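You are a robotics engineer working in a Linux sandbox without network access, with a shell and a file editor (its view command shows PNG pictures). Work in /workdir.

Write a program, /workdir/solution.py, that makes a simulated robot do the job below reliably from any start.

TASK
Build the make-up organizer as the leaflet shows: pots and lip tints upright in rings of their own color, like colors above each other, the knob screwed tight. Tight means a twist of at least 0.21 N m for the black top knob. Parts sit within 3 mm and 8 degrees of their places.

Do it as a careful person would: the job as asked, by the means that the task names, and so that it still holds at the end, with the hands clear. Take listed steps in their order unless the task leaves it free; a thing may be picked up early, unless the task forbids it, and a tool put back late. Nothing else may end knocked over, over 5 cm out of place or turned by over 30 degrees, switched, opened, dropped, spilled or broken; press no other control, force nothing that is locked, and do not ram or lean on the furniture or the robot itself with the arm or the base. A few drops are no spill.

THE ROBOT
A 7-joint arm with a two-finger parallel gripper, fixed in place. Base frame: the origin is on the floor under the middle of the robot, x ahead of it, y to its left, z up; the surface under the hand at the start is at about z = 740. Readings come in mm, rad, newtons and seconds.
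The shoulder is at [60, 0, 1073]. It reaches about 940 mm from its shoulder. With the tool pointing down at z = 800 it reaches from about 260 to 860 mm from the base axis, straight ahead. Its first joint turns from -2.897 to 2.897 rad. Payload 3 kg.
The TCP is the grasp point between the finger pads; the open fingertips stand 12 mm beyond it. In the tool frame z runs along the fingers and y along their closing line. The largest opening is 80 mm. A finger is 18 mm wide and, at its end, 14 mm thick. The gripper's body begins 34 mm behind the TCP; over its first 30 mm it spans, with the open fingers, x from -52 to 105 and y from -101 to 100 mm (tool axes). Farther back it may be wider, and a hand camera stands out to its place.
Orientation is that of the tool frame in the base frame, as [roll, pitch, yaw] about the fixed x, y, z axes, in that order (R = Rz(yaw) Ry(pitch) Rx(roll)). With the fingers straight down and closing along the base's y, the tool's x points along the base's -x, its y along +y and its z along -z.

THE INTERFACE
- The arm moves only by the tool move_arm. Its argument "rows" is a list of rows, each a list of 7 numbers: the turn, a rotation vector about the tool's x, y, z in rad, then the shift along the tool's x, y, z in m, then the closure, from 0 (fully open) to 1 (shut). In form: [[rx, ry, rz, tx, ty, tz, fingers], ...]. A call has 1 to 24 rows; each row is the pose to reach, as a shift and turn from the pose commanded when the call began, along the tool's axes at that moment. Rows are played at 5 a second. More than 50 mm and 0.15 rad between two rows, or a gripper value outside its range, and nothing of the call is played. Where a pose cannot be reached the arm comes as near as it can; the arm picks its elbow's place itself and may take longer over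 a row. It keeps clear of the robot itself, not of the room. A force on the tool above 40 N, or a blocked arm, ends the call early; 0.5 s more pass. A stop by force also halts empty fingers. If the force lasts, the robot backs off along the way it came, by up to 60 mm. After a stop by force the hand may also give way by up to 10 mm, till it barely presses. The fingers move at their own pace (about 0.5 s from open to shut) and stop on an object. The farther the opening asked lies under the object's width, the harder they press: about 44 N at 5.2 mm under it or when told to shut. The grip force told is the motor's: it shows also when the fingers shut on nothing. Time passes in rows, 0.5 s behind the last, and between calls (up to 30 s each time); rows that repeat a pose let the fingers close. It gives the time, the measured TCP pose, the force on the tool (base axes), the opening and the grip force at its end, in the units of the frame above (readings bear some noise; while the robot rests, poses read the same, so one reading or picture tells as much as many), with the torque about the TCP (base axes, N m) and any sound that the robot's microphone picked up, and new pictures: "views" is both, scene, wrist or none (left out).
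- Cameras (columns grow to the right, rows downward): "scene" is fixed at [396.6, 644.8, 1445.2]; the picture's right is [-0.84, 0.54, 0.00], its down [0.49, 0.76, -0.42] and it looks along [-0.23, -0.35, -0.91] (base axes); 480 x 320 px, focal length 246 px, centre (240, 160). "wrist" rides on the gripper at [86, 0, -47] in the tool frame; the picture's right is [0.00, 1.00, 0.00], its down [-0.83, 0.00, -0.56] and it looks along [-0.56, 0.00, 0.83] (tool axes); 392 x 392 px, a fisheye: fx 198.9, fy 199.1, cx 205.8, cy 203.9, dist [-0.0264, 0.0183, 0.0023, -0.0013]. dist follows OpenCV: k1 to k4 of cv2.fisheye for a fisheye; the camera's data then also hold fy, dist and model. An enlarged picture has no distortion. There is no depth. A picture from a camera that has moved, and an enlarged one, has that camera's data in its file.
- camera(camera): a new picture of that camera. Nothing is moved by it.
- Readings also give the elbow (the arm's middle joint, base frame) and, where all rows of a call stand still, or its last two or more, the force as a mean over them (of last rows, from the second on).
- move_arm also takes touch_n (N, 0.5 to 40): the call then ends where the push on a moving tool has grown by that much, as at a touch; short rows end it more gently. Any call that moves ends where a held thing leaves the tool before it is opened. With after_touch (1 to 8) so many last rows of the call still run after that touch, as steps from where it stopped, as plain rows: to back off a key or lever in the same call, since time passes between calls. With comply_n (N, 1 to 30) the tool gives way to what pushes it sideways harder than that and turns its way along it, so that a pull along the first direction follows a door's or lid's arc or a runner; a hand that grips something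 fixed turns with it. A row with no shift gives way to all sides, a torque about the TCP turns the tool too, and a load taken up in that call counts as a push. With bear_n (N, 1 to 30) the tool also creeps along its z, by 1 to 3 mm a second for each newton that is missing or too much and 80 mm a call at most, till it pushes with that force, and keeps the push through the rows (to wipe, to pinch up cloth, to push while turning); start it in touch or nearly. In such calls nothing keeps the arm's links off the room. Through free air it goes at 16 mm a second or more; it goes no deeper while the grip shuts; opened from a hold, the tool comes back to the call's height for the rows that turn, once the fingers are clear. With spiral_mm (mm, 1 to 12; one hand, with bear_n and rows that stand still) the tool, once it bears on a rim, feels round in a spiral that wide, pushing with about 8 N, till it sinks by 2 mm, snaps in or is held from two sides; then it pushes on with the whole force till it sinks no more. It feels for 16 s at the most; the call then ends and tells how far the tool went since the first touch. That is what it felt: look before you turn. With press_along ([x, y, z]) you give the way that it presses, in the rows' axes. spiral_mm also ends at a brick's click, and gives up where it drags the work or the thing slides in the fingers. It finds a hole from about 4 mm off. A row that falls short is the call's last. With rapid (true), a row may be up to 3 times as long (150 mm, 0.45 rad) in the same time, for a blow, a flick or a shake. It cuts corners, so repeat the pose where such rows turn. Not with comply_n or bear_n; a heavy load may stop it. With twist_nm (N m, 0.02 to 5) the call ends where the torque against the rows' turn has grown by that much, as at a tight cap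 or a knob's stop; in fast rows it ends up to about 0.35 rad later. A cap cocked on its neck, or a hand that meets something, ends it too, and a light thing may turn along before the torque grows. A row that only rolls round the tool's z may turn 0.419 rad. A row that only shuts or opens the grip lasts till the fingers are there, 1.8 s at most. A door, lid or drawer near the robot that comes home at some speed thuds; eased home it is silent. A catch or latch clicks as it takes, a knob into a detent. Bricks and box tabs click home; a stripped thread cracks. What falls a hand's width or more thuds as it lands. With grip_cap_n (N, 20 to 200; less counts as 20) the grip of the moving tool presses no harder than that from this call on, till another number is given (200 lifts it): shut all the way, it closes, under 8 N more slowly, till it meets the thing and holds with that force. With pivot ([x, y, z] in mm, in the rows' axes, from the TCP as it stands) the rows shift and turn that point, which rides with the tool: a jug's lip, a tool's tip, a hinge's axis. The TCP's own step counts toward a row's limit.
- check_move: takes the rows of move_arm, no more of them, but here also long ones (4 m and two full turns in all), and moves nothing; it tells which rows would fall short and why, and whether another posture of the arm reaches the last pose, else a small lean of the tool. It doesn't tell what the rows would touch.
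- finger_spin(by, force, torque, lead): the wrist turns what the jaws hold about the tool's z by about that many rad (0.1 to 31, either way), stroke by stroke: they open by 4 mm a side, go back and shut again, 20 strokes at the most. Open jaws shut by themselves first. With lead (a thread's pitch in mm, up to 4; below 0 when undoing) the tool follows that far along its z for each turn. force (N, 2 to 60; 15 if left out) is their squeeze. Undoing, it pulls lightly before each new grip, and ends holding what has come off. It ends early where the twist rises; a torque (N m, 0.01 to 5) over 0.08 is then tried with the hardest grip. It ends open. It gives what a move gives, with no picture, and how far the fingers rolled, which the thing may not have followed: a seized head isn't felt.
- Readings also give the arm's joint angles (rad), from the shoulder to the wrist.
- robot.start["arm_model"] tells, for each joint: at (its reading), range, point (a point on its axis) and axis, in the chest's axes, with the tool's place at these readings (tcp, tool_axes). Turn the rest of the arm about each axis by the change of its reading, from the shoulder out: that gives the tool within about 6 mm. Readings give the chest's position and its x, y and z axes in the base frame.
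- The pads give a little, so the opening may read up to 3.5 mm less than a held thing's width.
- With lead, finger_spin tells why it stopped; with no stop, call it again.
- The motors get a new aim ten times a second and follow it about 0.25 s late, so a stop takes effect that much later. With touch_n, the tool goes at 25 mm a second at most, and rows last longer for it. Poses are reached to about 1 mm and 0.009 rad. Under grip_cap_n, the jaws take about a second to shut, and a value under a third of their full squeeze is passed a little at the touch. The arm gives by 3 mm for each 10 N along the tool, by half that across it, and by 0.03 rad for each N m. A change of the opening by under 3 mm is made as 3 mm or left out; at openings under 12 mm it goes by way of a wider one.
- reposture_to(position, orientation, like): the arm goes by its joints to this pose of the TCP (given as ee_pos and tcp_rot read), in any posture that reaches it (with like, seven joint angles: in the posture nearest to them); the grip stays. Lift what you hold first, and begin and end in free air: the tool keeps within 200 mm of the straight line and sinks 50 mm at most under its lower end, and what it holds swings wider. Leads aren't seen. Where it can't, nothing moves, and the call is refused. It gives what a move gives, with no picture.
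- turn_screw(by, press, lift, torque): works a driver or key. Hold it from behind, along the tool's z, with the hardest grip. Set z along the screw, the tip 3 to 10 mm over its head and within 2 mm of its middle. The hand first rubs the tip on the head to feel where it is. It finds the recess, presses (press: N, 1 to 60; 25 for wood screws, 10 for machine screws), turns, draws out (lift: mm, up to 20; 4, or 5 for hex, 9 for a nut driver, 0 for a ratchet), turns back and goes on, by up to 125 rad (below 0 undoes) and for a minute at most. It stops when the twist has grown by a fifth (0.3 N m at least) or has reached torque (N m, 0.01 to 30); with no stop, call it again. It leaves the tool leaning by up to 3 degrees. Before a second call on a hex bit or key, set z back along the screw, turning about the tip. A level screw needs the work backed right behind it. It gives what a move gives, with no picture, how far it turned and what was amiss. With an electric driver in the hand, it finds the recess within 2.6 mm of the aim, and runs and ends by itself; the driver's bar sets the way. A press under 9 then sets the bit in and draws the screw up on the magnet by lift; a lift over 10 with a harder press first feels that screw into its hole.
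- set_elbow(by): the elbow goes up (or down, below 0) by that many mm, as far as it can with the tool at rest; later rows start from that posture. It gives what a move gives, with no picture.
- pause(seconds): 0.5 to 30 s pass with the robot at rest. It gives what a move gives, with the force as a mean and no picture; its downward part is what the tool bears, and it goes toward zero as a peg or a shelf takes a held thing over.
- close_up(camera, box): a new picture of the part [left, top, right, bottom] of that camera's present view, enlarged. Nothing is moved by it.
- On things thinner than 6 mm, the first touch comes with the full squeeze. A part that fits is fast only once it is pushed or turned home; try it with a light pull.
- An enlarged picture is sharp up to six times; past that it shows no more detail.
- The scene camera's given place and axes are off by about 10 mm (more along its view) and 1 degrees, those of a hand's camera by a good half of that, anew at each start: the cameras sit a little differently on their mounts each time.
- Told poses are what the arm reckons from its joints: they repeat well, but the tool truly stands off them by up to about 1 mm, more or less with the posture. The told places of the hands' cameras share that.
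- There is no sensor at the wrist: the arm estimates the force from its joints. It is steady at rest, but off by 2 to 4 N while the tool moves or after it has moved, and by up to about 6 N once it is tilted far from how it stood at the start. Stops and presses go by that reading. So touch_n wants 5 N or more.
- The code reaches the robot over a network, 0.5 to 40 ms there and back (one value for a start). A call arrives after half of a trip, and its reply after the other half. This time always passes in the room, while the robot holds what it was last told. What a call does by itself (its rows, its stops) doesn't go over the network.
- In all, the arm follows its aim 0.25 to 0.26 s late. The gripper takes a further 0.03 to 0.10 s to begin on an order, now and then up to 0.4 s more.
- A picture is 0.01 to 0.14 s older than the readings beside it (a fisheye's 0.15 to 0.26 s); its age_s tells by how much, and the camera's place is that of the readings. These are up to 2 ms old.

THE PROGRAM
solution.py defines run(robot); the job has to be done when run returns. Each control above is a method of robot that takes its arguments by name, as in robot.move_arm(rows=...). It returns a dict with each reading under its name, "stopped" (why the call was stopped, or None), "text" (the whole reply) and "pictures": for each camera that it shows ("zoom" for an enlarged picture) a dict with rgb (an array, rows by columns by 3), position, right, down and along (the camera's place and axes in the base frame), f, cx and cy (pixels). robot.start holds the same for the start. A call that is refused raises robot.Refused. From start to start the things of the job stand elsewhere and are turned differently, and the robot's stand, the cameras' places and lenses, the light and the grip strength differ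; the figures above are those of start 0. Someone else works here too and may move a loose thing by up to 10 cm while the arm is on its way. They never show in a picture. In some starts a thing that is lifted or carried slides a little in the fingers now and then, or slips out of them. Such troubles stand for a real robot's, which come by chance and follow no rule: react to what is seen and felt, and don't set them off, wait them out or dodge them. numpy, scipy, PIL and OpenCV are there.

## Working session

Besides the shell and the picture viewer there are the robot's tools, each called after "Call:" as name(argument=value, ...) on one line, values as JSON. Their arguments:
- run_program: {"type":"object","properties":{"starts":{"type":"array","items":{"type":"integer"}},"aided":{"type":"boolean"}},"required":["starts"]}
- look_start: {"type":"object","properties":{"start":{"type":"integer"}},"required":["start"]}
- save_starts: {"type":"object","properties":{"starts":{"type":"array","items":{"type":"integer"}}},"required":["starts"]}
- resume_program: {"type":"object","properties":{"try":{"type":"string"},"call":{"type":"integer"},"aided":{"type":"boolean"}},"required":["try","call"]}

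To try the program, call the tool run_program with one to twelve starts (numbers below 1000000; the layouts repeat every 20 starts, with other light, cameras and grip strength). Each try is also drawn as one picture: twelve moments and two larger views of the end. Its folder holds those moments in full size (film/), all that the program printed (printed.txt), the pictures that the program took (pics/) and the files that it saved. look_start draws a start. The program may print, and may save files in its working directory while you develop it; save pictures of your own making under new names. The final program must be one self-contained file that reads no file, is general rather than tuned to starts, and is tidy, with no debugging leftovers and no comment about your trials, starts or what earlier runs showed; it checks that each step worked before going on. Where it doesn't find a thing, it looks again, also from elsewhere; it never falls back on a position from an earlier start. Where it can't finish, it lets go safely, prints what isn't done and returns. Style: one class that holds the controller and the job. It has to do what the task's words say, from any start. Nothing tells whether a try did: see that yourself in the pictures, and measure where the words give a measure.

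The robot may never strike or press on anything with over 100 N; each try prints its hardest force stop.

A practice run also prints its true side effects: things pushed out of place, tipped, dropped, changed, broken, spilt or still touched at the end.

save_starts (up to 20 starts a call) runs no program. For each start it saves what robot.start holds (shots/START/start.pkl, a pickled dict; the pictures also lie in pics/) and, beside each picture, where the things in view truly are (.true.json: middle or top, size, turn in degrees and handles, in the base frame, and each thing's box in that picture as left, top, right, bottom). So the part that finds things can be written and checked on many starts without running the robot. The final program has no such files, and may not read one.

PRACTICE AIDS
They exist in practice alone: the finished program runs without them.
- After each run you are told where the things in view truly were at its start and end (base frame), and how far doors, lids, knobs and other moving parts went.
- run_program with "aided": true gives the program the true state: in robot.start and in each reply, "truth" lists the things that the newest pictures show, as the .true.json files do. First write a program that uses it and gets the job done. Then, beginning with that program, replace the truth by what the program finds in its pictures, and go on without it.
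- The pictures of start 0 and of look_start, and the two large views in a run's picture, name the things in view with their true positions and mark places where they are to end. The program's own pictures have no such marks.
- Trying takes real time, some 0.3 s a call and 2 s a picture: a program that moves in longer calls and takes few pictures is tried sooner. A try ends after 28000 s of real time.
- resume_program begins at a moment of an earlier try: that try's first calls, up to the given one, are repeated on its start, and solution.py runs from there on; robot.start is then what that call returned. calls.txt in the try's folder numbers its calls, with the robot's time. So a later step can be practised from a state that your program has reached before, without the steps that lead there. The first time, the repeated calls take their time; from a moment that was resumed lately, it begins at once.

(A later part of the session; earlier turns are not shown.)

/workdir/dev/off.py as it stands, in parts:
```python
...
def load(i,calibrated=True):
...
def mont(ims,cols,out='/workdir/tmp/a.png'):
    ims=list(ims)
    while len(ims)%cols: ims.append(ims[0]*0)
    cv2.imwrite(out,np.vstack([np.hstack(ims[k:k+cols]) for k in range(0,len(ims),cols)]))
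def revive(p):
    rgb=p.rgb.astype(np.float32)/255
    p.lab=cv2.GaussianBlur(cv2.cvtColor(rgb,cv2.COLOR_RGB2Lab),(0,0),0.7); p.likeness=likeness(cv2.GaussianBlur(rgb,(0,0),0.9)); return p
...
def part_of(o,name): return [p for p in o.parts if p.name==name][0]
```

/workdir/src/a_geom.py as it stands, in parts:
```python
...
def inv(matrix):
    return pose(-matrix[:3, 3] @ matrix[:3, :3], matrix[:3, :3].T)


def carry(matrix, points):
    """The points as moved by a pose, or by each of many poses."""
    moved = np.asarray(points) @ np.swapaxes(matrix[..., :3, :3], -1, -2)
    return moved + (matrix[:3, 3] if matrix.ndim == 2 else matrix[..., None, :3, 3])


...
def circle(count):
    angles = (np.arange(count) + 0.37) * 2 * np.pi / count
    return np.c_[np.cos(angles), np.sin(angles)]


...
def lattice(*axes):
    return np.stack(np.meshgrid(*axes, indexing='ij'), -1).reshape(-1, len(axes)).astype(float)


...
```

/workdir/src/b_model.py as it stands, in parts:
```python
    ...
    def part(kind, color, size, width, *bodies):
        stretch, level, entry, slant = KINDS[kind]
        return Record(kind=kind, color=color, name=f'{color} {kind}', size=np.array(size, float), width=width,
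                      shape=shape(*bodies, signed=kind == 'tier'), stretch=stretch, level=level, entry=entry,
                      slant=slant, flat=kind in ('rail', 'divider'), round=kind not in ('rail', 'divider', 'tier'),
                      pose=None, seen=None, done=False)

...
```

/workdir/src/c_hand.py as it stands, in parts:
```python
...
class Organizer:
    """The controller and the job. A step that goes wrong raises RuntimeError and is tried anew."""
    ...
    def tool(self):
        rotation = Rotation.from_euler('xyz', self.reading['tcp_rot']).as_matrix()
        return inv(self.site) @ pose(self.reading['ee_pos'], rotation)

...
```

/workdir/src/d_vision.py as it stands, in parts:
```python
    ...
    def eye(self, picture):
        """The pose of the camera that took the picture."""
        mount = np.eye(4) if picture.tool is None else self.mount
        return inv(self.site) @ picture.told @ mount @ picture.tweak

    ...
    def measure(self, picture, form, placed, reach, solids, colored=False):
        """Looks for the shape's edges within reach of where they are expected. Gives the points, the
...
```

```bash
cd /workdir; cut -c1-230 runs/016_start0/log.txt | head -130
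```

```text
  14 t20 calibrate 0.77 [427.56 426.75 750.62] [ 4.45 -1.06  0.81]
  24 t34 calibrate 0.8 [427.71 426.67 751.32] [ 5.25 -0.78  0.48]
  79 t120 leaflet 207 -0.03
  79 t120 holder walnut rail 0.52 [ 64.7 145.2  16.2] ax[-0.   -0.03  1.  ] yaw-0.1
  79 t120 holder walnut rail 0.57 [ 64.3 180.5  16.1] ax[-0.   -0.05  1.  ] yaw-0.2
  79 t120 holder walnut rail 0.6 [ 64.5 215.6  16.2] ax[-0.   -0.05  1.  ] yaw0.0
  79 t120 holder walnut rail 0.55 [ 64.7 250.6  15.7] ax[-0.   -0.02  1.  ] yaw-0.0
  79 t120 holder white divider 0.56 [-90.5 145.5  24.4] ax[-0.   -0.02  1.  ] yaw-0.2
  79 t120 holder white divider 0.64 [-90.4 180.2  24.3] ax[ 0.   -0.03  1.  ] yaw0.1
  79 t120 holder white divider 0.65 [-90.4 215.3  24.2] ax[ 0.   -0.02  1.  ] yaw0.1
  79 t120 holder white divider 0.66 [-90.4 250.2  24.3] ax[-0.   -0.01  1.  ] yaw0.1
  79 t120 locate red pot 0.19 [225.7 383.3  24.5] ax[-0.72 -0.57  0.4 ] yaw-51.4 3.8s
  90 t149 locate red pot 0.36 [240.  434.    9.5] ax[-0.2   0.07  0.98] yaw-56.8 1.5s
  90 t149 locate purple pot 0.71 [ -31.  -181.6   16.4] ax[0. 0. 1.] yaw58.2 5.9s
  90 t149 locate pink pot 0.76 [-118.7 -145.1   16.7] ax[-0.  0.  1.] yaw-153.0 3.7s
  90 t149 locate orange pot 0 None 6.0s
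  90 t149 locate red tint 0.68 [-179.6 -145.3   23.6] ax[-0. -0.  1.] yaw20.1 4.0s
  90 t149 locate purple tint 0.8 [-174.8  -45.    23.6] ax[-0. -0.  1.] yaw-155.0 5.9s
  90 t149 locate pink tint 0.68 [-215.1  -98.3   -1.9] ax[-1.   -0.01  0.  ] yaw-89.3 3.6s
  90 t149 locate orange tint 0.72 [-152.6  125.4   35.7] ax[ 0. -0.  1.] yaw165.9 6.0s
  90 t149 locate black knob 0.52 [151.6 102.1  11.8] ax[0. 0. 1.] yaw28.0 3.5s
  90 t149 locate brass collar 0.7 [128.7  -0.1   7.6] ax[ 0. -0.  1.] yaw-0.4 4.6s
  90 t149 locate tier 0.17 [ 1.  -1.4 11.1] ax[-0. -0.  1.] yaw0.3 3.7s
 101 t196 locate tier 0.11 [-5.1 -1.  16.6] ax[ 0.05 -0.05  1.  ] yaw-0.8 0.7s
   [138 check_move] None | None | would fall short: row 5, 6, 7 (row 5: the arm would meet the robot's body; short by 9.0 mm and 1.78 rad; another posture of the arm reaches the last pose)
   [139 check_move] None | None | would fall short: row 5, 6, 7 (row 5: the arm would meet the robot's body; short by 7.0 mm and 1.501 rad; another posture of the arm reaches the last pose)
   [140 check_move] None | None | would fall short: row 5, 6, 7 (row 5: joint 7 at its end (1 is at the shoulder); short by 6.0 mm and 1.239 rad; another posture of the arm reaches the last pose)
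   [141 check_move] None | None | would fall short: row 5, 6, 7 (row 5: the arm would meet the robot's body; short by 4.0 mm and 0.873 rad; another posture of the arm reaches the last pose)
   [156 check_move] None | None | would fall short: row 5, 6, 7 (row 5: joint 7 at its end (1 is at the shoulder); short by 10.0 mm and 1.466 rad; another posture of the arm reaches the last pose)
   [157 check_move] None | None | would fall short: row 5, 6, 7 (row 5: joint 7 at its end (1 is at the shoulder); short by 14.0 mm and 1.815 rad; another posture of the arm reaches the last pose)
   [158 check_move] None | None | would fall short: row 5, 6, 7 (row 5: joint 7 at its end (1 is at the shoulder); short by 7.0 mm and 1.117 rad; another posture of the arm reaches the last pose)
   [159 check_move] None | None | would fall short: row 6, 7 (row 6: joint 2, 7 at its end (1 is at the shoulder); short by 5.0 mm and 1.815 rad; another posture of the arm reaches the last pose)
   [160 check_move] None | None | would fall short: row 5, 6, 7 (row 5: joint 7 at its end (1 is at the shoulder); short by 8.0 mm and 1.641 rad; another posture of the arm reaches the last pose)
   [161 check_move] None | None | would fall short: row 4, 5, 6, 7 (row 4: joint 7 at its end (1 is at the shoulder); short by 15.0 mm and 2.269 rad; another posture of the arm reaches the last pose)
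   [162 check_move] None | None | would fall short: row 5, 6, 7 (row 5: joint 7 at its end (1 is at the shoulder); short by 10.0 mm and 1.99 rad; another posture of the arm reaches the last pose)
   [163 check_move] None | None | would fall short: row 5, 6, 7 (row 5: joint 7 at its end (1 is at the shoulder); short by 5.0 mm and 1.292 rad; another posture of the arm reaches the last pose)
   [164 check_move] None | None | would fall short: row 4, 5, 6, 7 (row 4: joint 7 at its end (1 is at the shoulder); short by 12.0 mm and 2.286 rad; another posture of the arm reaches the last pose)
   [165 check_move] None | None | would fall short: row 5, 6, 7 (row 5: joint 7 at its end (1 is at the shoulder); short by 11.0 mm and 2.356 rad; another posture of the arm reaches the last pose)
 193 t326 locate red pot 0.62 [-137.9 -318.6    4. ] ax[-0. -0.  1.] yaw-108.7 3.1s
 193 t326 locate orange pot 0.46 [  -0.6 -307.7    3.9] ax[-0. -0.  1.] yaw15.7 5.1s
   [197 check_move] None | None | would fall short: row 5, 6, 7 (row 5: joint 7 at its end (1 is at the shoulder); short by 6.0 mm and 1.292 rad; another posture of the arm reaches the last pose)
 205 t350 locate orange pot 0.64 [  -0.3 -307.1    3.6] ax[-0. -0.  1.] yaw-155.7 1.2s
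 205 t350 locate tier 0.03 [-0.3 -2.3  2.6] ax[-0.  0.  1.] yaw-3.2 2.5s
   [213 check_move] None | None | would fall short: row 5, 6, 7 (row 5: joint 7 at its end (1 is at the shoulder); short by 5.0 mm and 0.716 rad; another posture of the arm reaches the last pose)
   [214 check_move] None | None | would fall short: row 5, 6, 7 (row 5: joint 2, 7 at its end (1 is at the shoulder); short by 5.0 mm and 0.995 rad; another posture of the arm reaches the last pose)
   [215 check_move] None | None | would fall short: row 5, 6, 7 (row 5: joint 7 at its end (1 is at the shoulder); short by 10.0 mm and 1.326 rad; another posture of the arm reaches the last pose)
   [216 check_move] None | None | would fall short: row 5, 6, 7 (row 5: joint 2, 7 at its end (1 is at the shoulder); short by 3.0 mm and 0.768 rad; another posture of the arm reaches the last pose)
   [217 check_move] None | None | would fall short: row 5, 6, 7 (row 5: joint 2, 7 at its end (1 is at the shoulder); short by 6.0 mm and 1.117 rad; another posture of the arm reaches the last pose)
   [218 check_move] None | None | would fall short: row 5, 6 (row 5: joint 7 at its end (1 is at the shoulder); short by 2.0 mm and 0.436 rad; another posture of the arm reaches the last pose)
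   [219 check_move] None | None | would fall short: row 5, 6, 7 (row 5: joint 2, 7 at its end (1 is at the shoulder); short by 7.0 mm and 1.431 rad; another posture of the arm reaches the last pose)
   [226 check_move] None | None | would fall short: row 5, 6, 7 (row 5: joint 2, 7 at its end (1 is at the shoulder); short by 1.0 mm and 0.454 rad; another posture of the arm reaches the last pose)
   [249 check_move] None | None | would fall short: row 5, 6, 7 (row 5: joint 2, 7 at its end (1 is at the shoulder); short by 9.0 mm and 1.309 rad; another posture of the arm reaches the last pose)
 293 t485 locate tier 0.19 [-1.  -0.2 11. ] ax[ 0. -0.  1.] yaw-0.4 3.5s
 305 t509 locate tier 0.15 [-120.4   41.3   74. ] ax[0.17 0.11 0.98] yaw174.0 0.7s
   [332 check_move] None | None | would fall short: row 5, 6, 7 (row 5: joint 2, 7 at its end (1 is at the shoulder); short by 3.0 mm and 0.506 rad; another posture of the arm reaches the last pose)
   [333 check_move] None | None | would fall short: row 5, 6, 7 (row 5: joint 2, 7 at its end (1 is at the shoulder); short by 8.0 mm and 0.873 rad; another posture of the arm reaches the last pose)
   [344 check_move] None | None | would fall short: row 5, 6, 7 (row 5: joint 2, 7 at its end (1 is at the shoulder); short by 11.0 mm and 1.222 rad; another posture of the arm reaches the last pose)
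 382 t629 locate tier 0.4 [  80.5 -187.7    9.8] ax[-0. -0.  1.] yaw90.1 3.5s
 392 t649 locate tier 0.52 [  81.5 -188.9   10.7] ax[ 0. -0.  1.] yaw90.0 0.7s
 394 t649 PLAN walnut rail place risk 6.9 w5 at [-41.   -0.4  12. ] lean -0.00 head 180 1.3s
 398 t659 confirm walnut rail ok sup 0.64 match 0.20 d [0.46 0.15 0.03] [-0.  1. -1.]
 402 t664 took walnut rail 4.1 [-41.1    0.    11.57]
 404 t667 gauge SLID sup 0.17 d [  4.56  -0.33 -12.56] [   3. -375.   -8.] wide 0.42 [  4.56  -0.33 -12.56] [   3. -375.   -8.]
   [405 move_arm] stopped in row 11: the held thing left the tool; the commanded pose is now the measured one | None | 
 405 t670 !! TROUBLE RuntimeError('the walnut rail slipped out of the fingers')
 417 t688 locate walnut rail 0.38 [-200.1  110.2   56.5] ax[ 0.8  -0.6  -0.06] yaw53.1 0.7s
 427 t703 locate walnut rail 0.48 [-329.    77.7   -9.5] ax[-0.66 -0.76  0.  ] yaw-40.9 0.7s
 428 t703 PLAN walnut rail place risk 6.7 w5 at [-41.   -0.5  12. ] lean 0.00 head 180 0.8s
 431 t710 confirm walnut rail ok sup 0.61 match 0.16 d [-0.2  -0.31  0.1 ] [-1.  1.  1.]
 435 t716 took walnut rail 4.3 [-41.3   -0.    11.41]
 437 t719 gauge  sup 0.66 d [-0.4  -0.54  0.06] [  3. -13.  -1.] wide 0.75 [-2.35 -0.55 -0.46] [  3. -40.  -3.]
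 437 t719 hover place [-0.  81.3 29. ] ax[0. 0. 1.] yaw-0.0 lean -0.00 head 180
 439 t721 gauge  sup 0.65 d [-1.08  0.17  0.01] [  3. -12.   1.] wide 0.72 [-2.7   0.04  0.84] [  4. -21.  -0.]
 439 t721 align sup 0.66 [ 0.23 -1.    1.46] [0. 1. 2.]
 440 t722 settle 1 [ 0.21  0.13 -0.02] [-3.  6.  2.]
 441 t724 height [ 0.53 -0.97 29.55] F [-0.9 -1.7  0.5]
 442 t725 insert MISSED
 444 t727 gauge  sup 0.75 d [-0.47 -0.1  -0.01] [ 2. -6. -1.] wide 0.77 [-1.22 -0.14  0.13] [  2. -14.  -2.]
 444 t727 hover place [-0.  81.3 29. ] ax[0. 0. 1.] yaw0.0 lean 0.02 head 180
 446 t729 gauge  sup 0.71 d [-0.26 -0.13  0.08] [ 3. -4.  2.] wide 0.71 [-0.64 -0.16  0.36] [ 3. -5.  2.]
 446 t729 align sup 0.63 [ 0.3  -0.08  1.57] [0. 0. 1.]
 447 t730 settle 1 [ 0.03 -0.11  0.26] [-1.  6.  0.]
 448 t732 height [ 0.84 -0.26 29.89] F [-4.8 -0.7  2.7]
 449 t733 insert MISSED
 451 t735 gauge  sup 0.77 d [-0.27 -0.08 -0.1 ] [ 1. -1. -1.] wide 0.77 [-0.58 -0.09 -0.15] [ 1. -6. -1.]
 451 t735 hover place [-0.  81.3 29. ] ax[0. 0. 1.] yaw0.0 lean 0.03 head -180
 453 t737 gauge  sup 0.71 d [ 0.01  0.02 -0.  ] [ 2. -1.  0.] wide 0.72 [ 0.07  0.03 -0.13] [ 2. -2.  0.]
 453 t737 align sup 0.65 [ 0.53 -0.41  1.58] [0. 0. 1.]
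 458 t746 settle 5 [0.07 0.07 0.34] [-2. -3.  4.]
 459 t747 height [ 0.36 -0.45 28.91] F [-1.6 -0.7  0.2]
 460 t748 insert MISSED
 462 t750 gauge  sup 0.75 d [-0.23  0.12 -0.15] [ 0. -0. -2.] wide 0.76 [-0.34  0.14 -0.36] [ 1. -4. -2.]
 462 t750 hover place [-0.  81.3 29. ] ax[0. 0. 1.] yaw0.0 lean 0.03 head 180
 464 t752 gauge  sup 0.71 d [ 0.09  0.01 -0.08] [ 0. -1.  1.] wide 0.73 [ 0.65  0.12 -1.32] [ 2. -9.  1.]
 464 t752 align sup 0.63 [ 0.26 -0.26  1.56] [0. 0. 1.]
 465 t754 settle 1 [-0.08 -0.02  0.36] [-3.  3.  1.]
 466 t755 height [ 0.29 -0.43 29.25] F [-2.   0.3  1.3]
 467 t757 insert MISSED
 469 t759 gauge  sup 0.77 d [0.12 0.05 0.12] [ 0. -3. -1.] wide 0.77 [ 0.17  0.07 -0.11] [ 1. -6. -1.]
 469 t759 hover place [-0.  81.3 29. ] ax[0. 0. 1.] yaw0.0 lean 0.04 head 180
 471 t760 gauge  sup 0.71 d [ 0.05 -0.02 -0.27] [0. 3. 1.] wide 0.73 [ 0.42  0.06 -0.95] [ 1. -1.  0.]
 471 t760 align sup 0.63 [ 0.54 -0.27  1.71] [0. 1. 0.]
 475 t767 settle 4 [-0.13 -0.22 -0.44] [-1. -4.  1.]
 476 t768 height [ 0.47 -0.11 29.11] F [-1.9 -0.2 -1.6]
 477 t770 insert MISSED
 479 t772 gauge  sup 0.74 d [-0.1   0.01  0.  ] [ 0. -2. -1.] wide 0.74 [-0.26  0.01 -0.05] [ 0. -5. -1.]
 479 t772 hover place [-0.  81.3 29. ] ax[0. 0. 1.] yaw0.0 lean 0.04 head 180
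 481 t773 gauge  sup 0.74 d [ 0.04 -0.12 -0.08] [ 0. -0.  1.] wide 0.74 [ 0.41 -0.04 -0.84] [ 2. -5.  1.]
 481 t773 align sup 0.65 [ 0.45 -0.34  1.55] [0. 0. 1.]
 485 t780 settle 4 [-0.07  0.05  0.18] [-0. -0.  2.]
 486 t782 height [ 0.58 -0.13 29.1 ] F [-0.9  0.3  1.3]
 487 t783 insert MISSED
 491 t787 confirm walnut rail ok sup 0.50 match 0.33 d [ 2.39  2.02 -0.16] [ 2. -1. 21.]
 502 t801 locate walnut rail 0.44 [ 30.3 206.3  29. ] ax[-0.  0.  1.] yaw171.6 0.9s
 502 t801 == delivered walnut rail place False [ 30.3 206.3  29. ] ax[-0.  0.  1.] yaw171.6
 503 t801 PLAN walnut rail place risk 6.6 w5 at [-57.1  -0.    4.1] lean 0.14 head -8 1.0s
 506 t808 confirm walnut rail FAIL sup 0.22 match -0.23 d [0.85 1.38 0.03] [-0.  0. 16.]
 506 t808 !! TROUBLE RuntimeError('the walnut rail is not where it was')
 518 t827 locate walnut rail 0.69 [ 64.7 249.4  15.1] ax[0. 0. 1.] yaw-180.0 0.8s
 529 t845 locate walnut rail 0.34 [ 65.5 214.3  15. ] ax[ 0. -0.  1.] yaw0.1 1.1s
   [567 check_move] None | None | would fall short: row 6, 7 (row 6: joint 1, 7 at its end (1 is at the shoulder); short by 4.0 mm and 1.222 rad; another posture of the arm reaches the last pose)
   [568 check_move] None | None | would fall short: row 5, 6, 7 (row 5: joint 2, 7 at its end (1 is at the shoulder); short by 4.0 mm and 0.995 rad; another posture of the arm reaches the last pose)
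   [569 check_move] None | None | would fall short: row 5, 6, 7 (row 5: joint 2, 7 at its end (1 is at the shoulder); short by 2.0 mm and 0.698 rad; another posture of the arm reaches the last pose)
   [570 check_move] None | None | would fall short: row 6, 7 (row 6: joint 2, 7 at its end (1 is at the shoulder); short by 1.0 mm and 1.012 rad; another posture of the arm reaches the last pose)
   [571 check_move] None | None | would fall short: row 5, 6 (row 5: joint 2, 7 at its end (1 is at the shoulder); short by 0.0 mm and 0.349 rad; another posture of the arm reaches the last pose)
 615 t985 locate walnut rail 0.57 [ 65.8 250.5  15.1] ax[0. 0. 1.] yaw-0.3 4.9s
   [616 check_move] None | None | would fall short: row 4, 5, 6, 7, 8, 9, 10, 11, 12, 13, 14 (row 4: joint 1 at its end (1 is at the shoulder); short by 24.0 mm and 0.017 rad; another posture of the arm reaches the last pose)
   [617 check_move] None | None | would fall short: row 4, 5, 6, 7, 8, 9, 10, 11, 12, 13, 14 (row 4: joint 1 at its end (1 is at the shoulder); short by 16.0 mm and 0.017 rad; another posture of the arm reaches the last pose)
   [618 check_move] None | None | would fall short: row 4, 5, 6, 7, 8, 9, 10, 11, 12, 13, 14 (row 4: joint 1 at its end (1 is at the shoulder); short by 34.0 mm and 0.017 rad; another posture of the arm reaches the last pose)
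   [619 check_move] None | None | would fall short: row 5, 6, 7, 8, 9, 10, 11, 12, 13, 14 (row 5: joint 1 at its end (1 is at the shoulder); short by 153.0 mm and 0.593 rad; another posture of the arm reaches the last pose)
```

View /workdir/runs/016_start0/film.png

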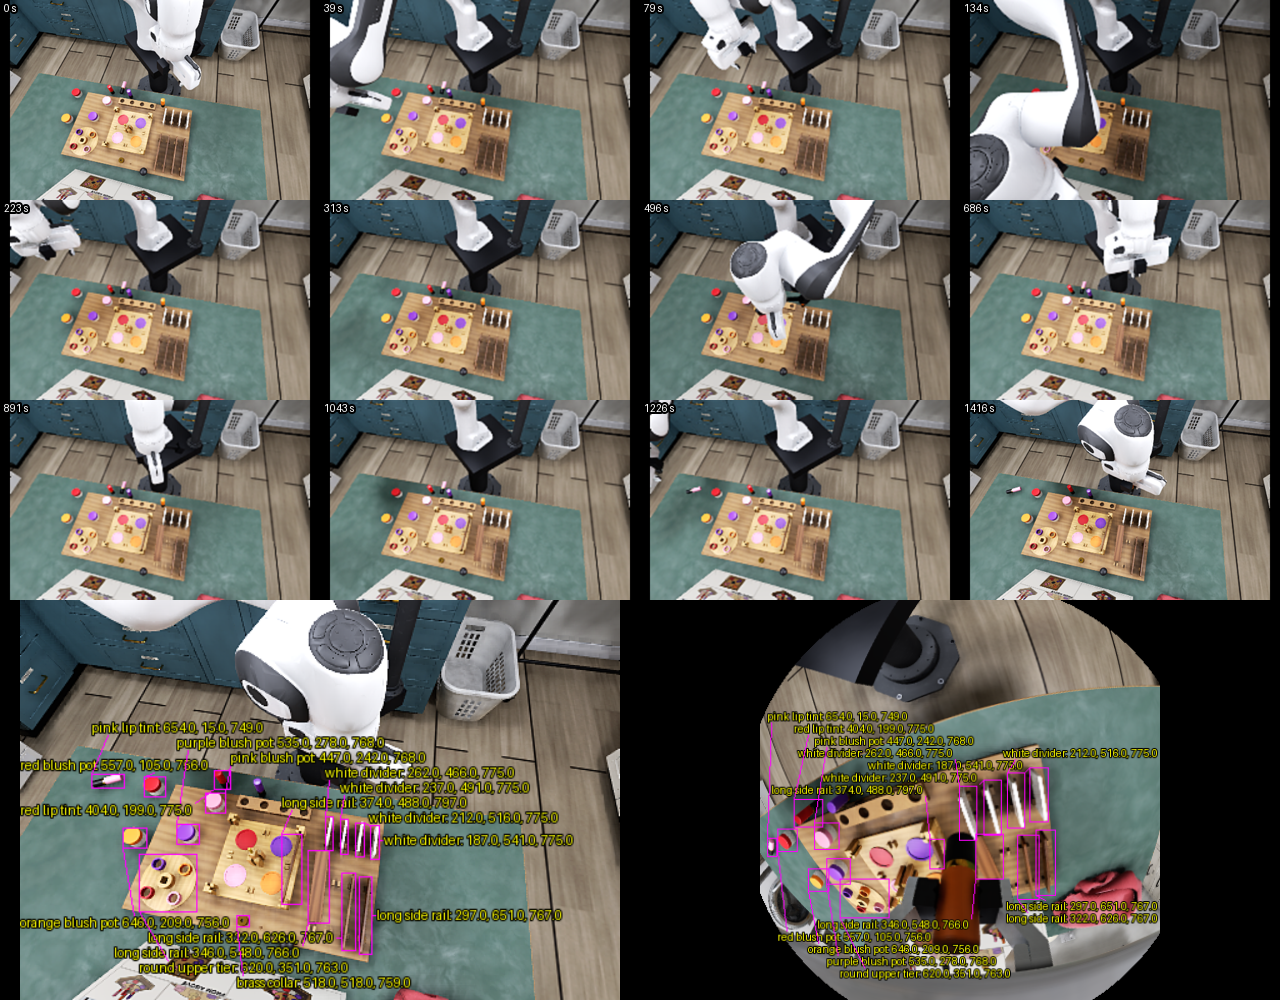

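```bash
cd /workdir && cat >> dev/off.py <<'E'
def unpack(f):
    d=pickle.load(open(f,'rb')); st=d['state'] if 'state' in d else d; o=Organizer(Record(start=st['start']))
    for k in('site','mount','aim','opening','fixtures','reading','grip'): setattr(o,k,st[k])
    for p,q in zip(o.parts,st['parts']): vars(p).update(q)
    o.held=o.parts[st['held'][0]] if st['held'] else None
    for p in d.get('pictures',[]): p.rgb=cv2.imdecode(p.jpg,1); revive(p)
    return o,d.get('pictures'),d
def outline(o,p,items,sc=1.3,text=''):
    im=cv2.resize(p.rgb[:,:,::-1],None,fx=sc,fy=sc,interpolation=cv2.INTER_CUBIC); E=inv(o.eye(p))
    for form,T,col,solids in items:
        if T is None: continue
        e=o.measure(p,form,T,8,solids); c=carry(E,e.points); u=(c[:,:2]/c[:,2:]*p.focal+p.centre)*sc
        for a,b in u.astype(int): cv2.circle(im,(a,b),1,col,-1)
    cv2.putText(im,text,(3,14),0,.5,(0,255,255)); return im
E
cat > dev/show.py <<'E'
# show.py run call call ... : saved pictures with the fitted outlines
exec(open('/workdir/dev/off.py').read())
run=glob.glob(f'/workdir/runs/{sys.argv[1]}*')[0]; ims=[]
for n in sys.argv[2:]:
    for f in sorted(glob.glob(f'{run}/{int(n):04d}_*.pkl')):
        if 'state' in f: continue
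        o,P,d=unpack(f); part=part_of(o,d['part']) if 'part' in d else None
        for p in P[:3]: ims.append(outline(o,p,[(part.shape,d.get('expected'),(255,0,255),[]),(part.shape,d['result'][1],(0,255,0),[])],text=f.split('/')[-1]))
mont(ims,min(len(ims),3 if len(ims)<10 else 4))
E
python dev/show.py 016 398 404 437 439 444 446 491 417; ls runs/016_start0 | head -20; grep -n -A1 "^44[01] " runs/016_start0/calls.txt | cut -c1-300; du -sh runs/016_start0; df -h /workdir | tail -1
```

```text
0079_survey.pkl
0090_locate.pkl
0101_locate.pkl
0101_state.pkl
0205_locate.pkl
0305_locate.pkl
0392_locate.pkl
0398_confirm.pkl
0404_gauge.pkl
0406_state.pkl
0417_locate.pkl
0427_locate.pkl
0431_confirm.pkl
0437_gauge.pkl
0439_gauge.pkl
0444_gauge.pkl
0446_gauge.pkl
0451_gauge.pkl
0453_gauge.pkl
0462_gauge.pkl
440:440 722.5 s move_arm
441:441 723.8 s move_arm
442-442 725.1 s move_arm
61M	runs/016_start0
/dev/vda        252G  2.4G   79G   3% /
```

View /workdir/tmp/a.png

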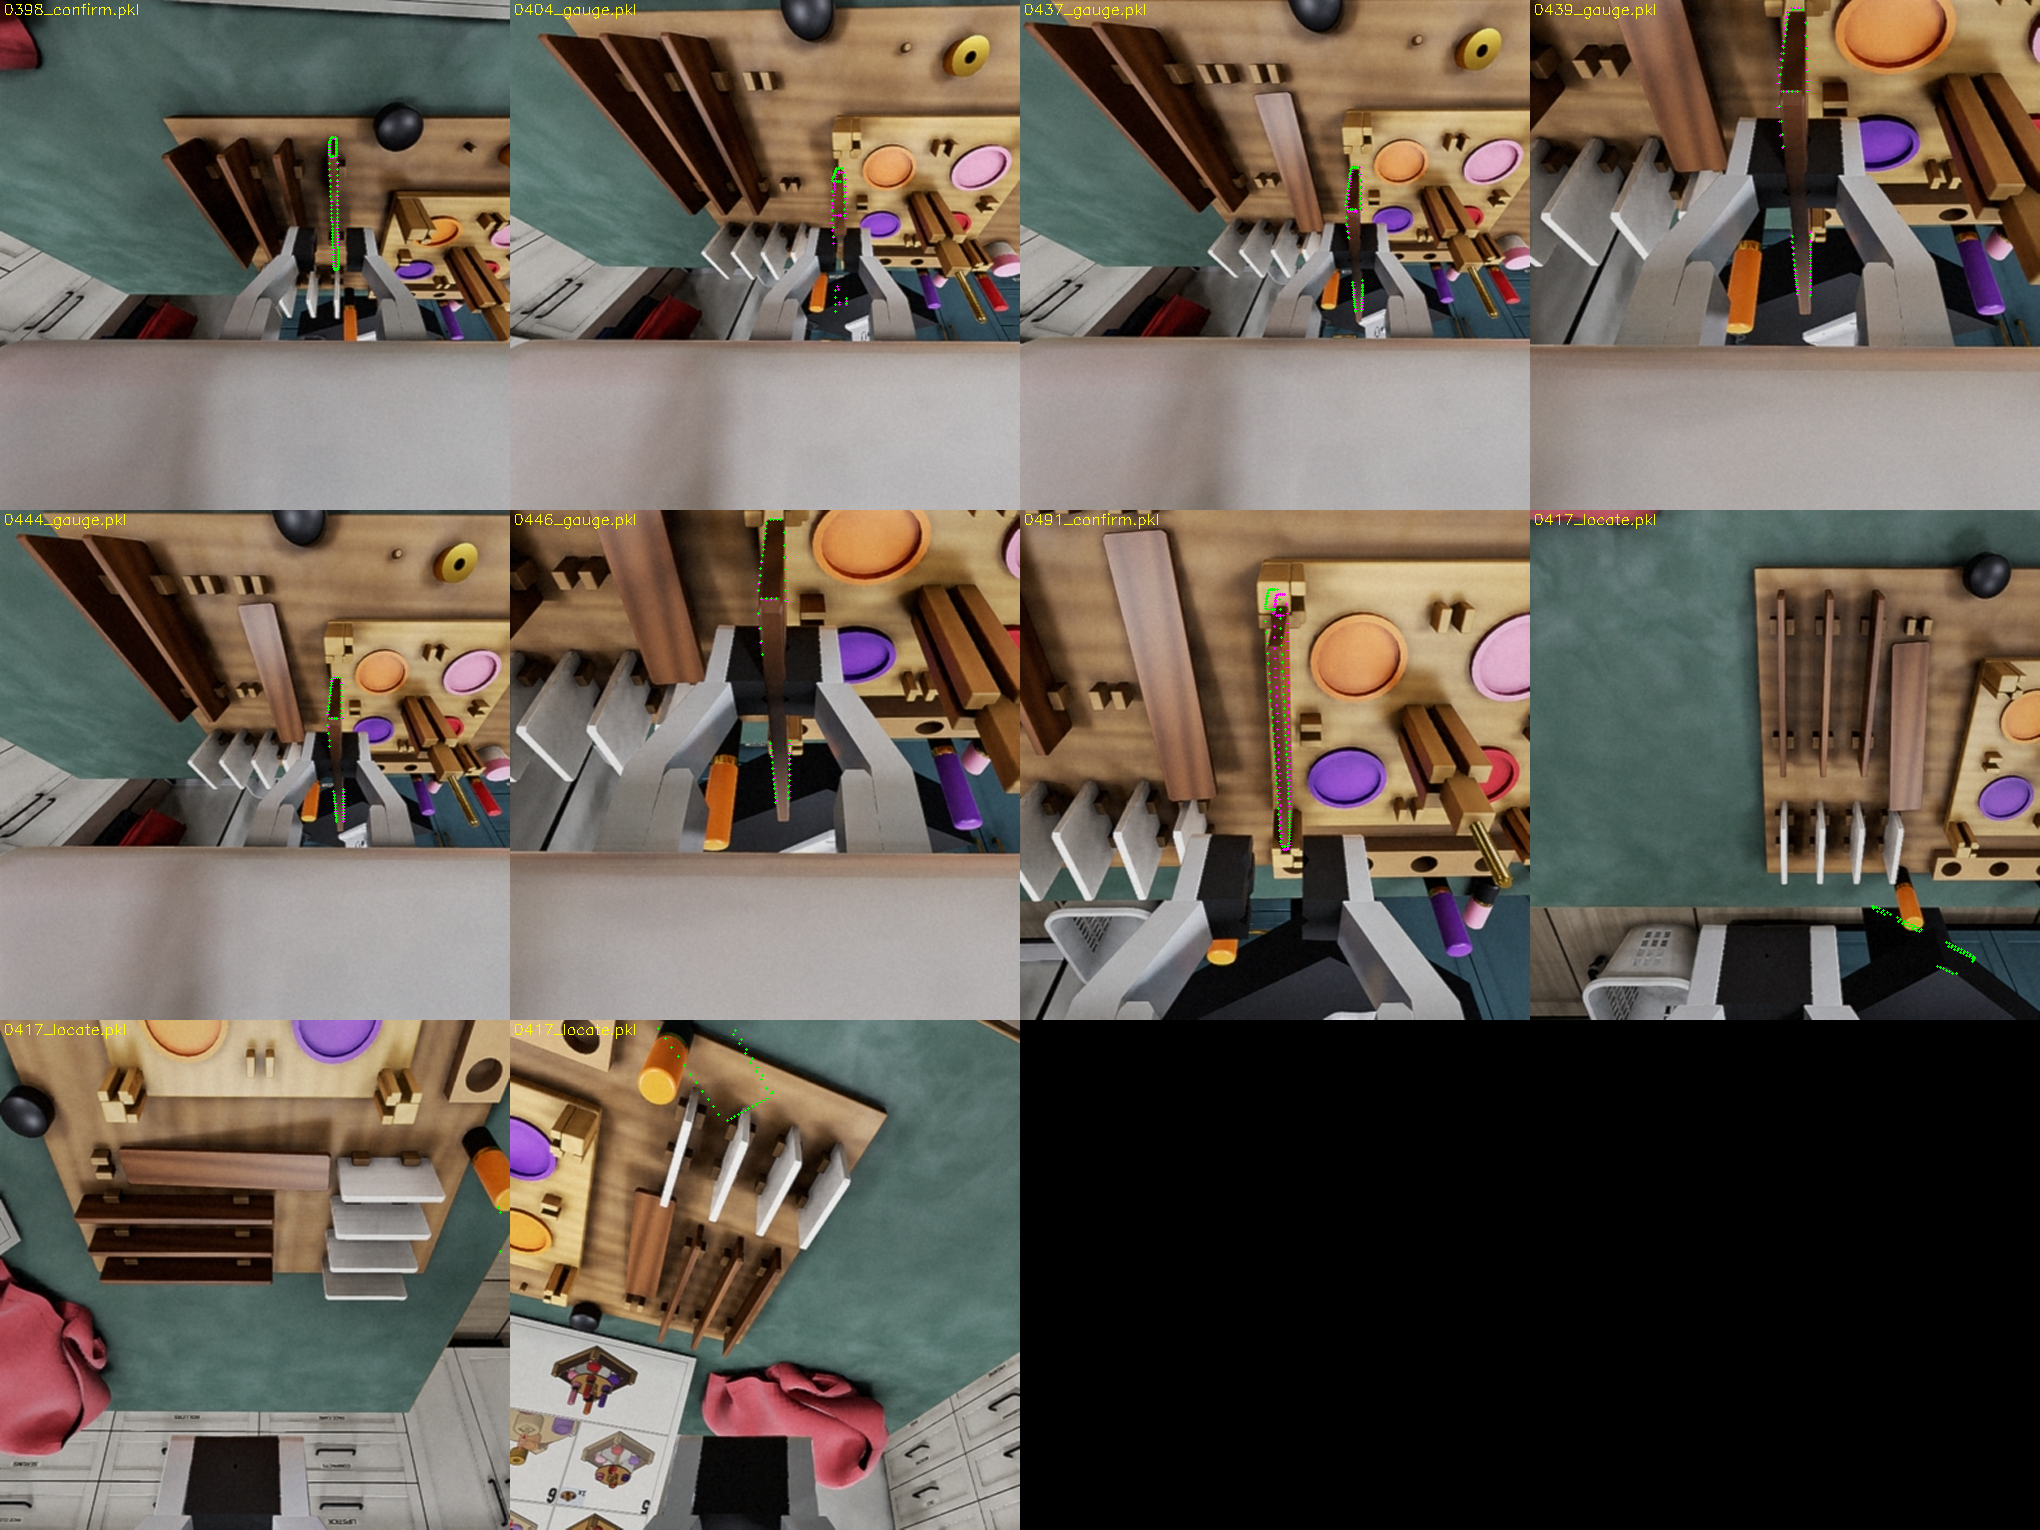

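```bash
cd /workdir && cat > tmp/t9.py <<'E'
exec(open('/workdir/dev/off.py').read())
ims=[]
for f in ('0404_gauge','0437_gauge','0439_gauge','0446_gauge'):
    o,P,d=unpack(f'runs/016_start0/{f}.pkl'); p=P[0]; E=inv(o.eye(p))@o.tool(); sc=4
    im=cv2.resize((p.rgb[:,:,::-1]/255.)**.6*255,None,fx=sc,fy=sc,interpolation=cv2.INTER_CUBIC).clip(0,255).astype(np.uint8)
    for X in lattice((-41.3-76,-41.3+76),(-2.5,2.5),(11.4-15,11.4+15)):
        c=carry(E,X); u=(c[:2]/c[2]*p.focal+p.centre)*sc; cv2.drawMarker(im,tuple(u.astype(int).tolist()),(0,255,0),0,8)
    ims.append(im[:1150,784-220:784+220]); print(p.focal,p.centre,p.size,inv(E)[:3,3])
mont(ims,4)
E
python tmp/t9.py
```

```text
121.9 [261.2 130.4] [392 392] [ 86.31   4.93 -46.  ]
124.0 [265.6 126.1] [392 392] [ 86.47   4.96 -46.5 ]
245.1 [221.3   1.1] [392 392] [ 86.31   5.32 -46.35]
244.2 [220.1  -0.4] [392 392] [ 86.48   5.4  -46.34]
```

View /workdir/tmp/a.png

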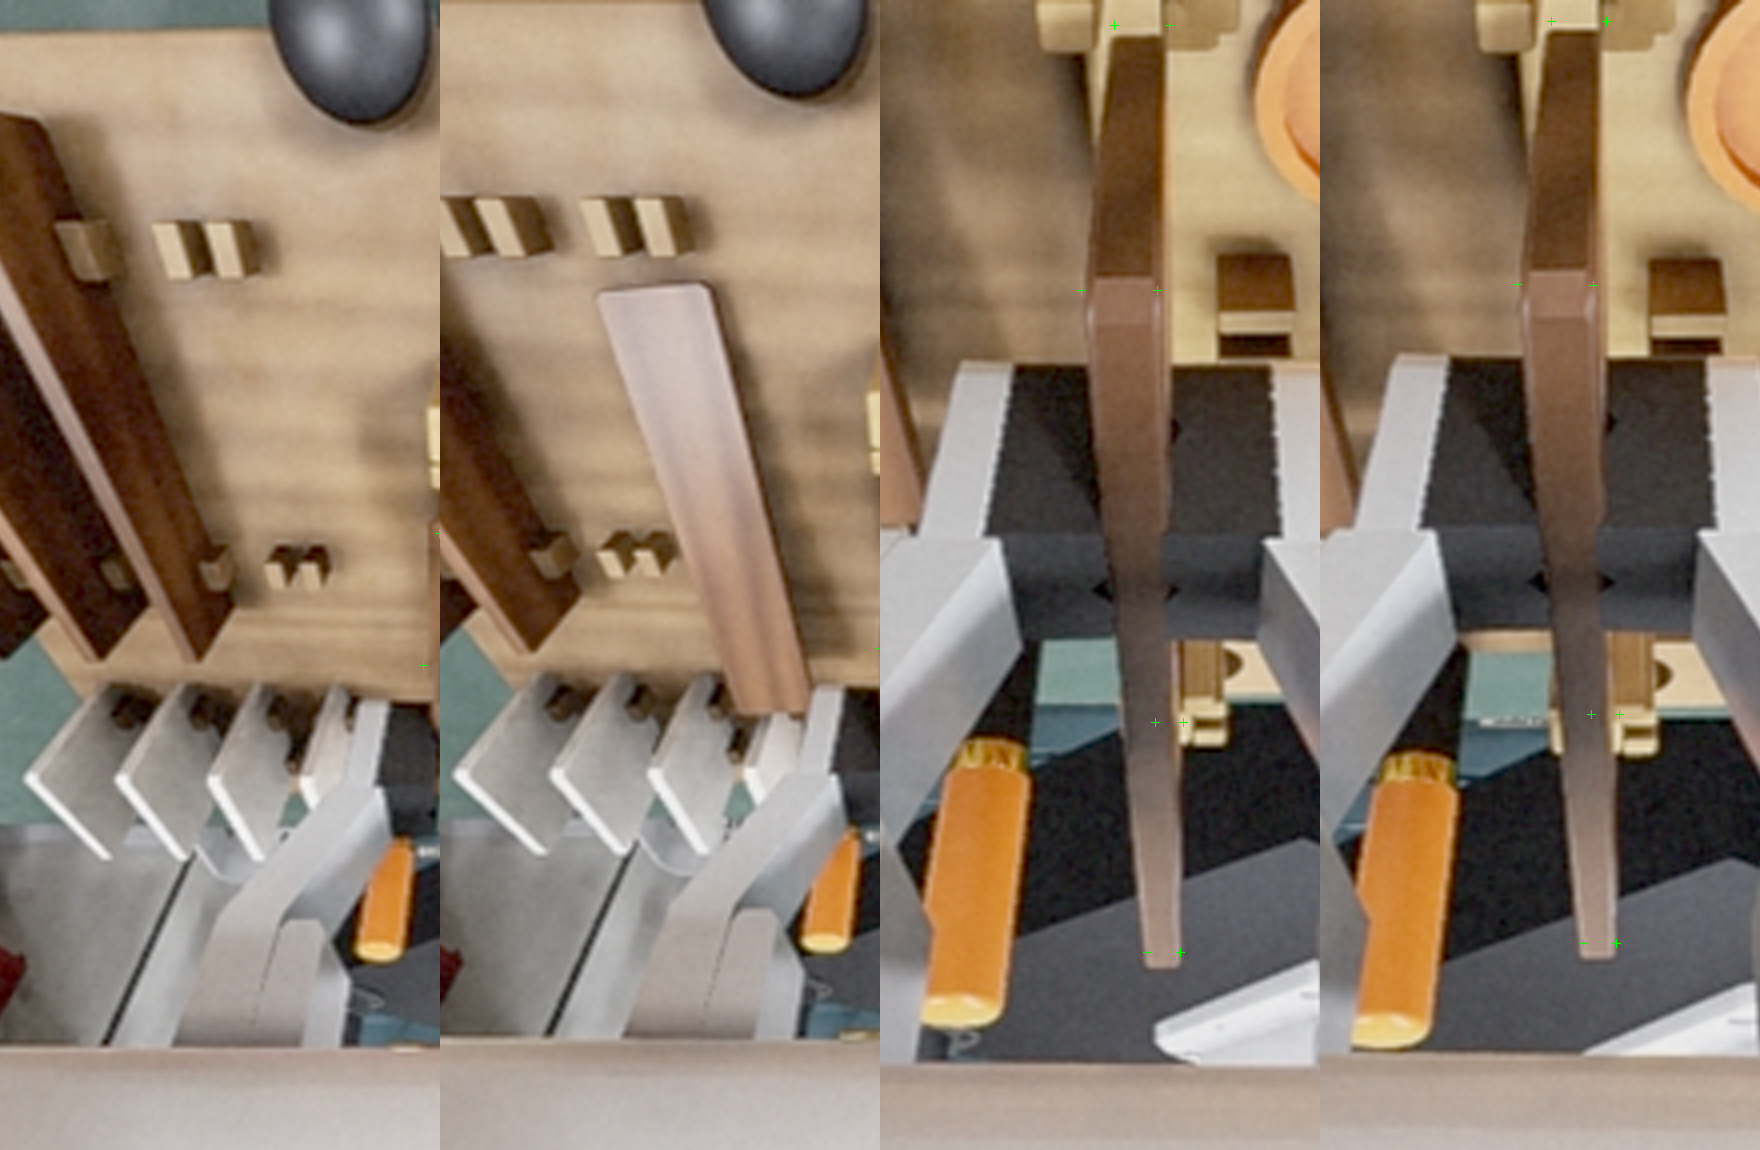

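```bash
cd /workdir && cat > tmp/t9.py <<'E'
exec(open('/workdir/dev/off.py').read())
ims=[]
for f in ('0404_gauge','0437_gauge'):
    o,P,d=unpack(f'runs/016_start0/{f}.pkl'); p=P[0]; E=inv(o.eye(p))@o.tool(); sc=6
    im=cv2.resize((p.rgb[:,:,::-1]/255.)**.6*255,None,fx=sc,fy=sc,interpolation=cv2.INTER_CUBIC).clip(0,255).astype(np.uint8)
    for X in lattice((-41.3-76,-41.3+76),(-2.5,2.5),(11.4-15,11.4+15)):
        c=carry(E,X); u=(c[:2]/c[2]*p.focal+p.centre)*sc; cv2.drawMarker(im,tuple(u.astype(int).tolist()),(0,255,0),0,8)
    ims.append(im[650:1550,1540-250:1540+250])
mont(ims,2)
o,P,d=unpack('runs/016_start0/0079_survey.pkl'); print(len(P))
mont([cv2.resize(p.rgb[:,:,::-1],(300,300),interpolation=cv2.INTER_AREA) for p in P[7:]],5,'tmp/b.png')
for p in P: print(o.eye(p)[:3,3].round(),o.eye(p)[:3,2],round(p.focal))
E
python tmp/t9.py
```

```text
22
[-67.  77. 318.] [ 0.22 -0.19 -0.96] 344
[-155. -147.  223.] [ 0.52  0.5  -0.7 ] 443
[  68. -201.  223.] [-0.26  0.67 -0.7 ] 441
[204. -16. 223.] [-0.71  0.02 -0.7 ] 443
[ 67. -34. 267.] [-0.27  0.11 -0.96] 386
[-57. -50. 267.] [ 0.21  0.21 -0.96] 386
[-75.   6. 267.] [ 0.29 -0.   -0.96] 389
[ -72. -214.  307.] [ 0.43 -0.   -0.9 ] 330
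[  64. -443.  253.] [ 0.    0.68 -0.74] 330
[ 212. -225.  308.] [-0.43 -0.   -0.9 ] 330
[  -0. -309.  308.] [-0.39  0.17 -0.9 ] 330
[-220. -455.  252.] [ 0.26  0.63 -0.74] 330
[-335. -159.  252.] [ 0.63 -0.26 -0.73] 330
[-299.   60.  308.] [ 0.4  -0.17 -0.9 ] 330
[-260. -204.  252.] [ 0.26  0.62 -0.74] 330
[ 35. -90. 252.] [-0.63  0.26 -0.74] 330
[145. 100. 252.] [-0.63  0.26 -0.74] 329
[-150.  -14.  252.] [ 0.26  0.62 -0.74] 328
[-264.  281.  252.] [ 0.62 -0.26 -0.74] 329
[-65. 121. 252.] [ 0.62 -0.26 -0.74] 330
[  49. -175.  252.] [ 0.26  0.62 -0.74] 330
[269. -29. 308.] [-0.4   0.17 -0.9 ] 330
```

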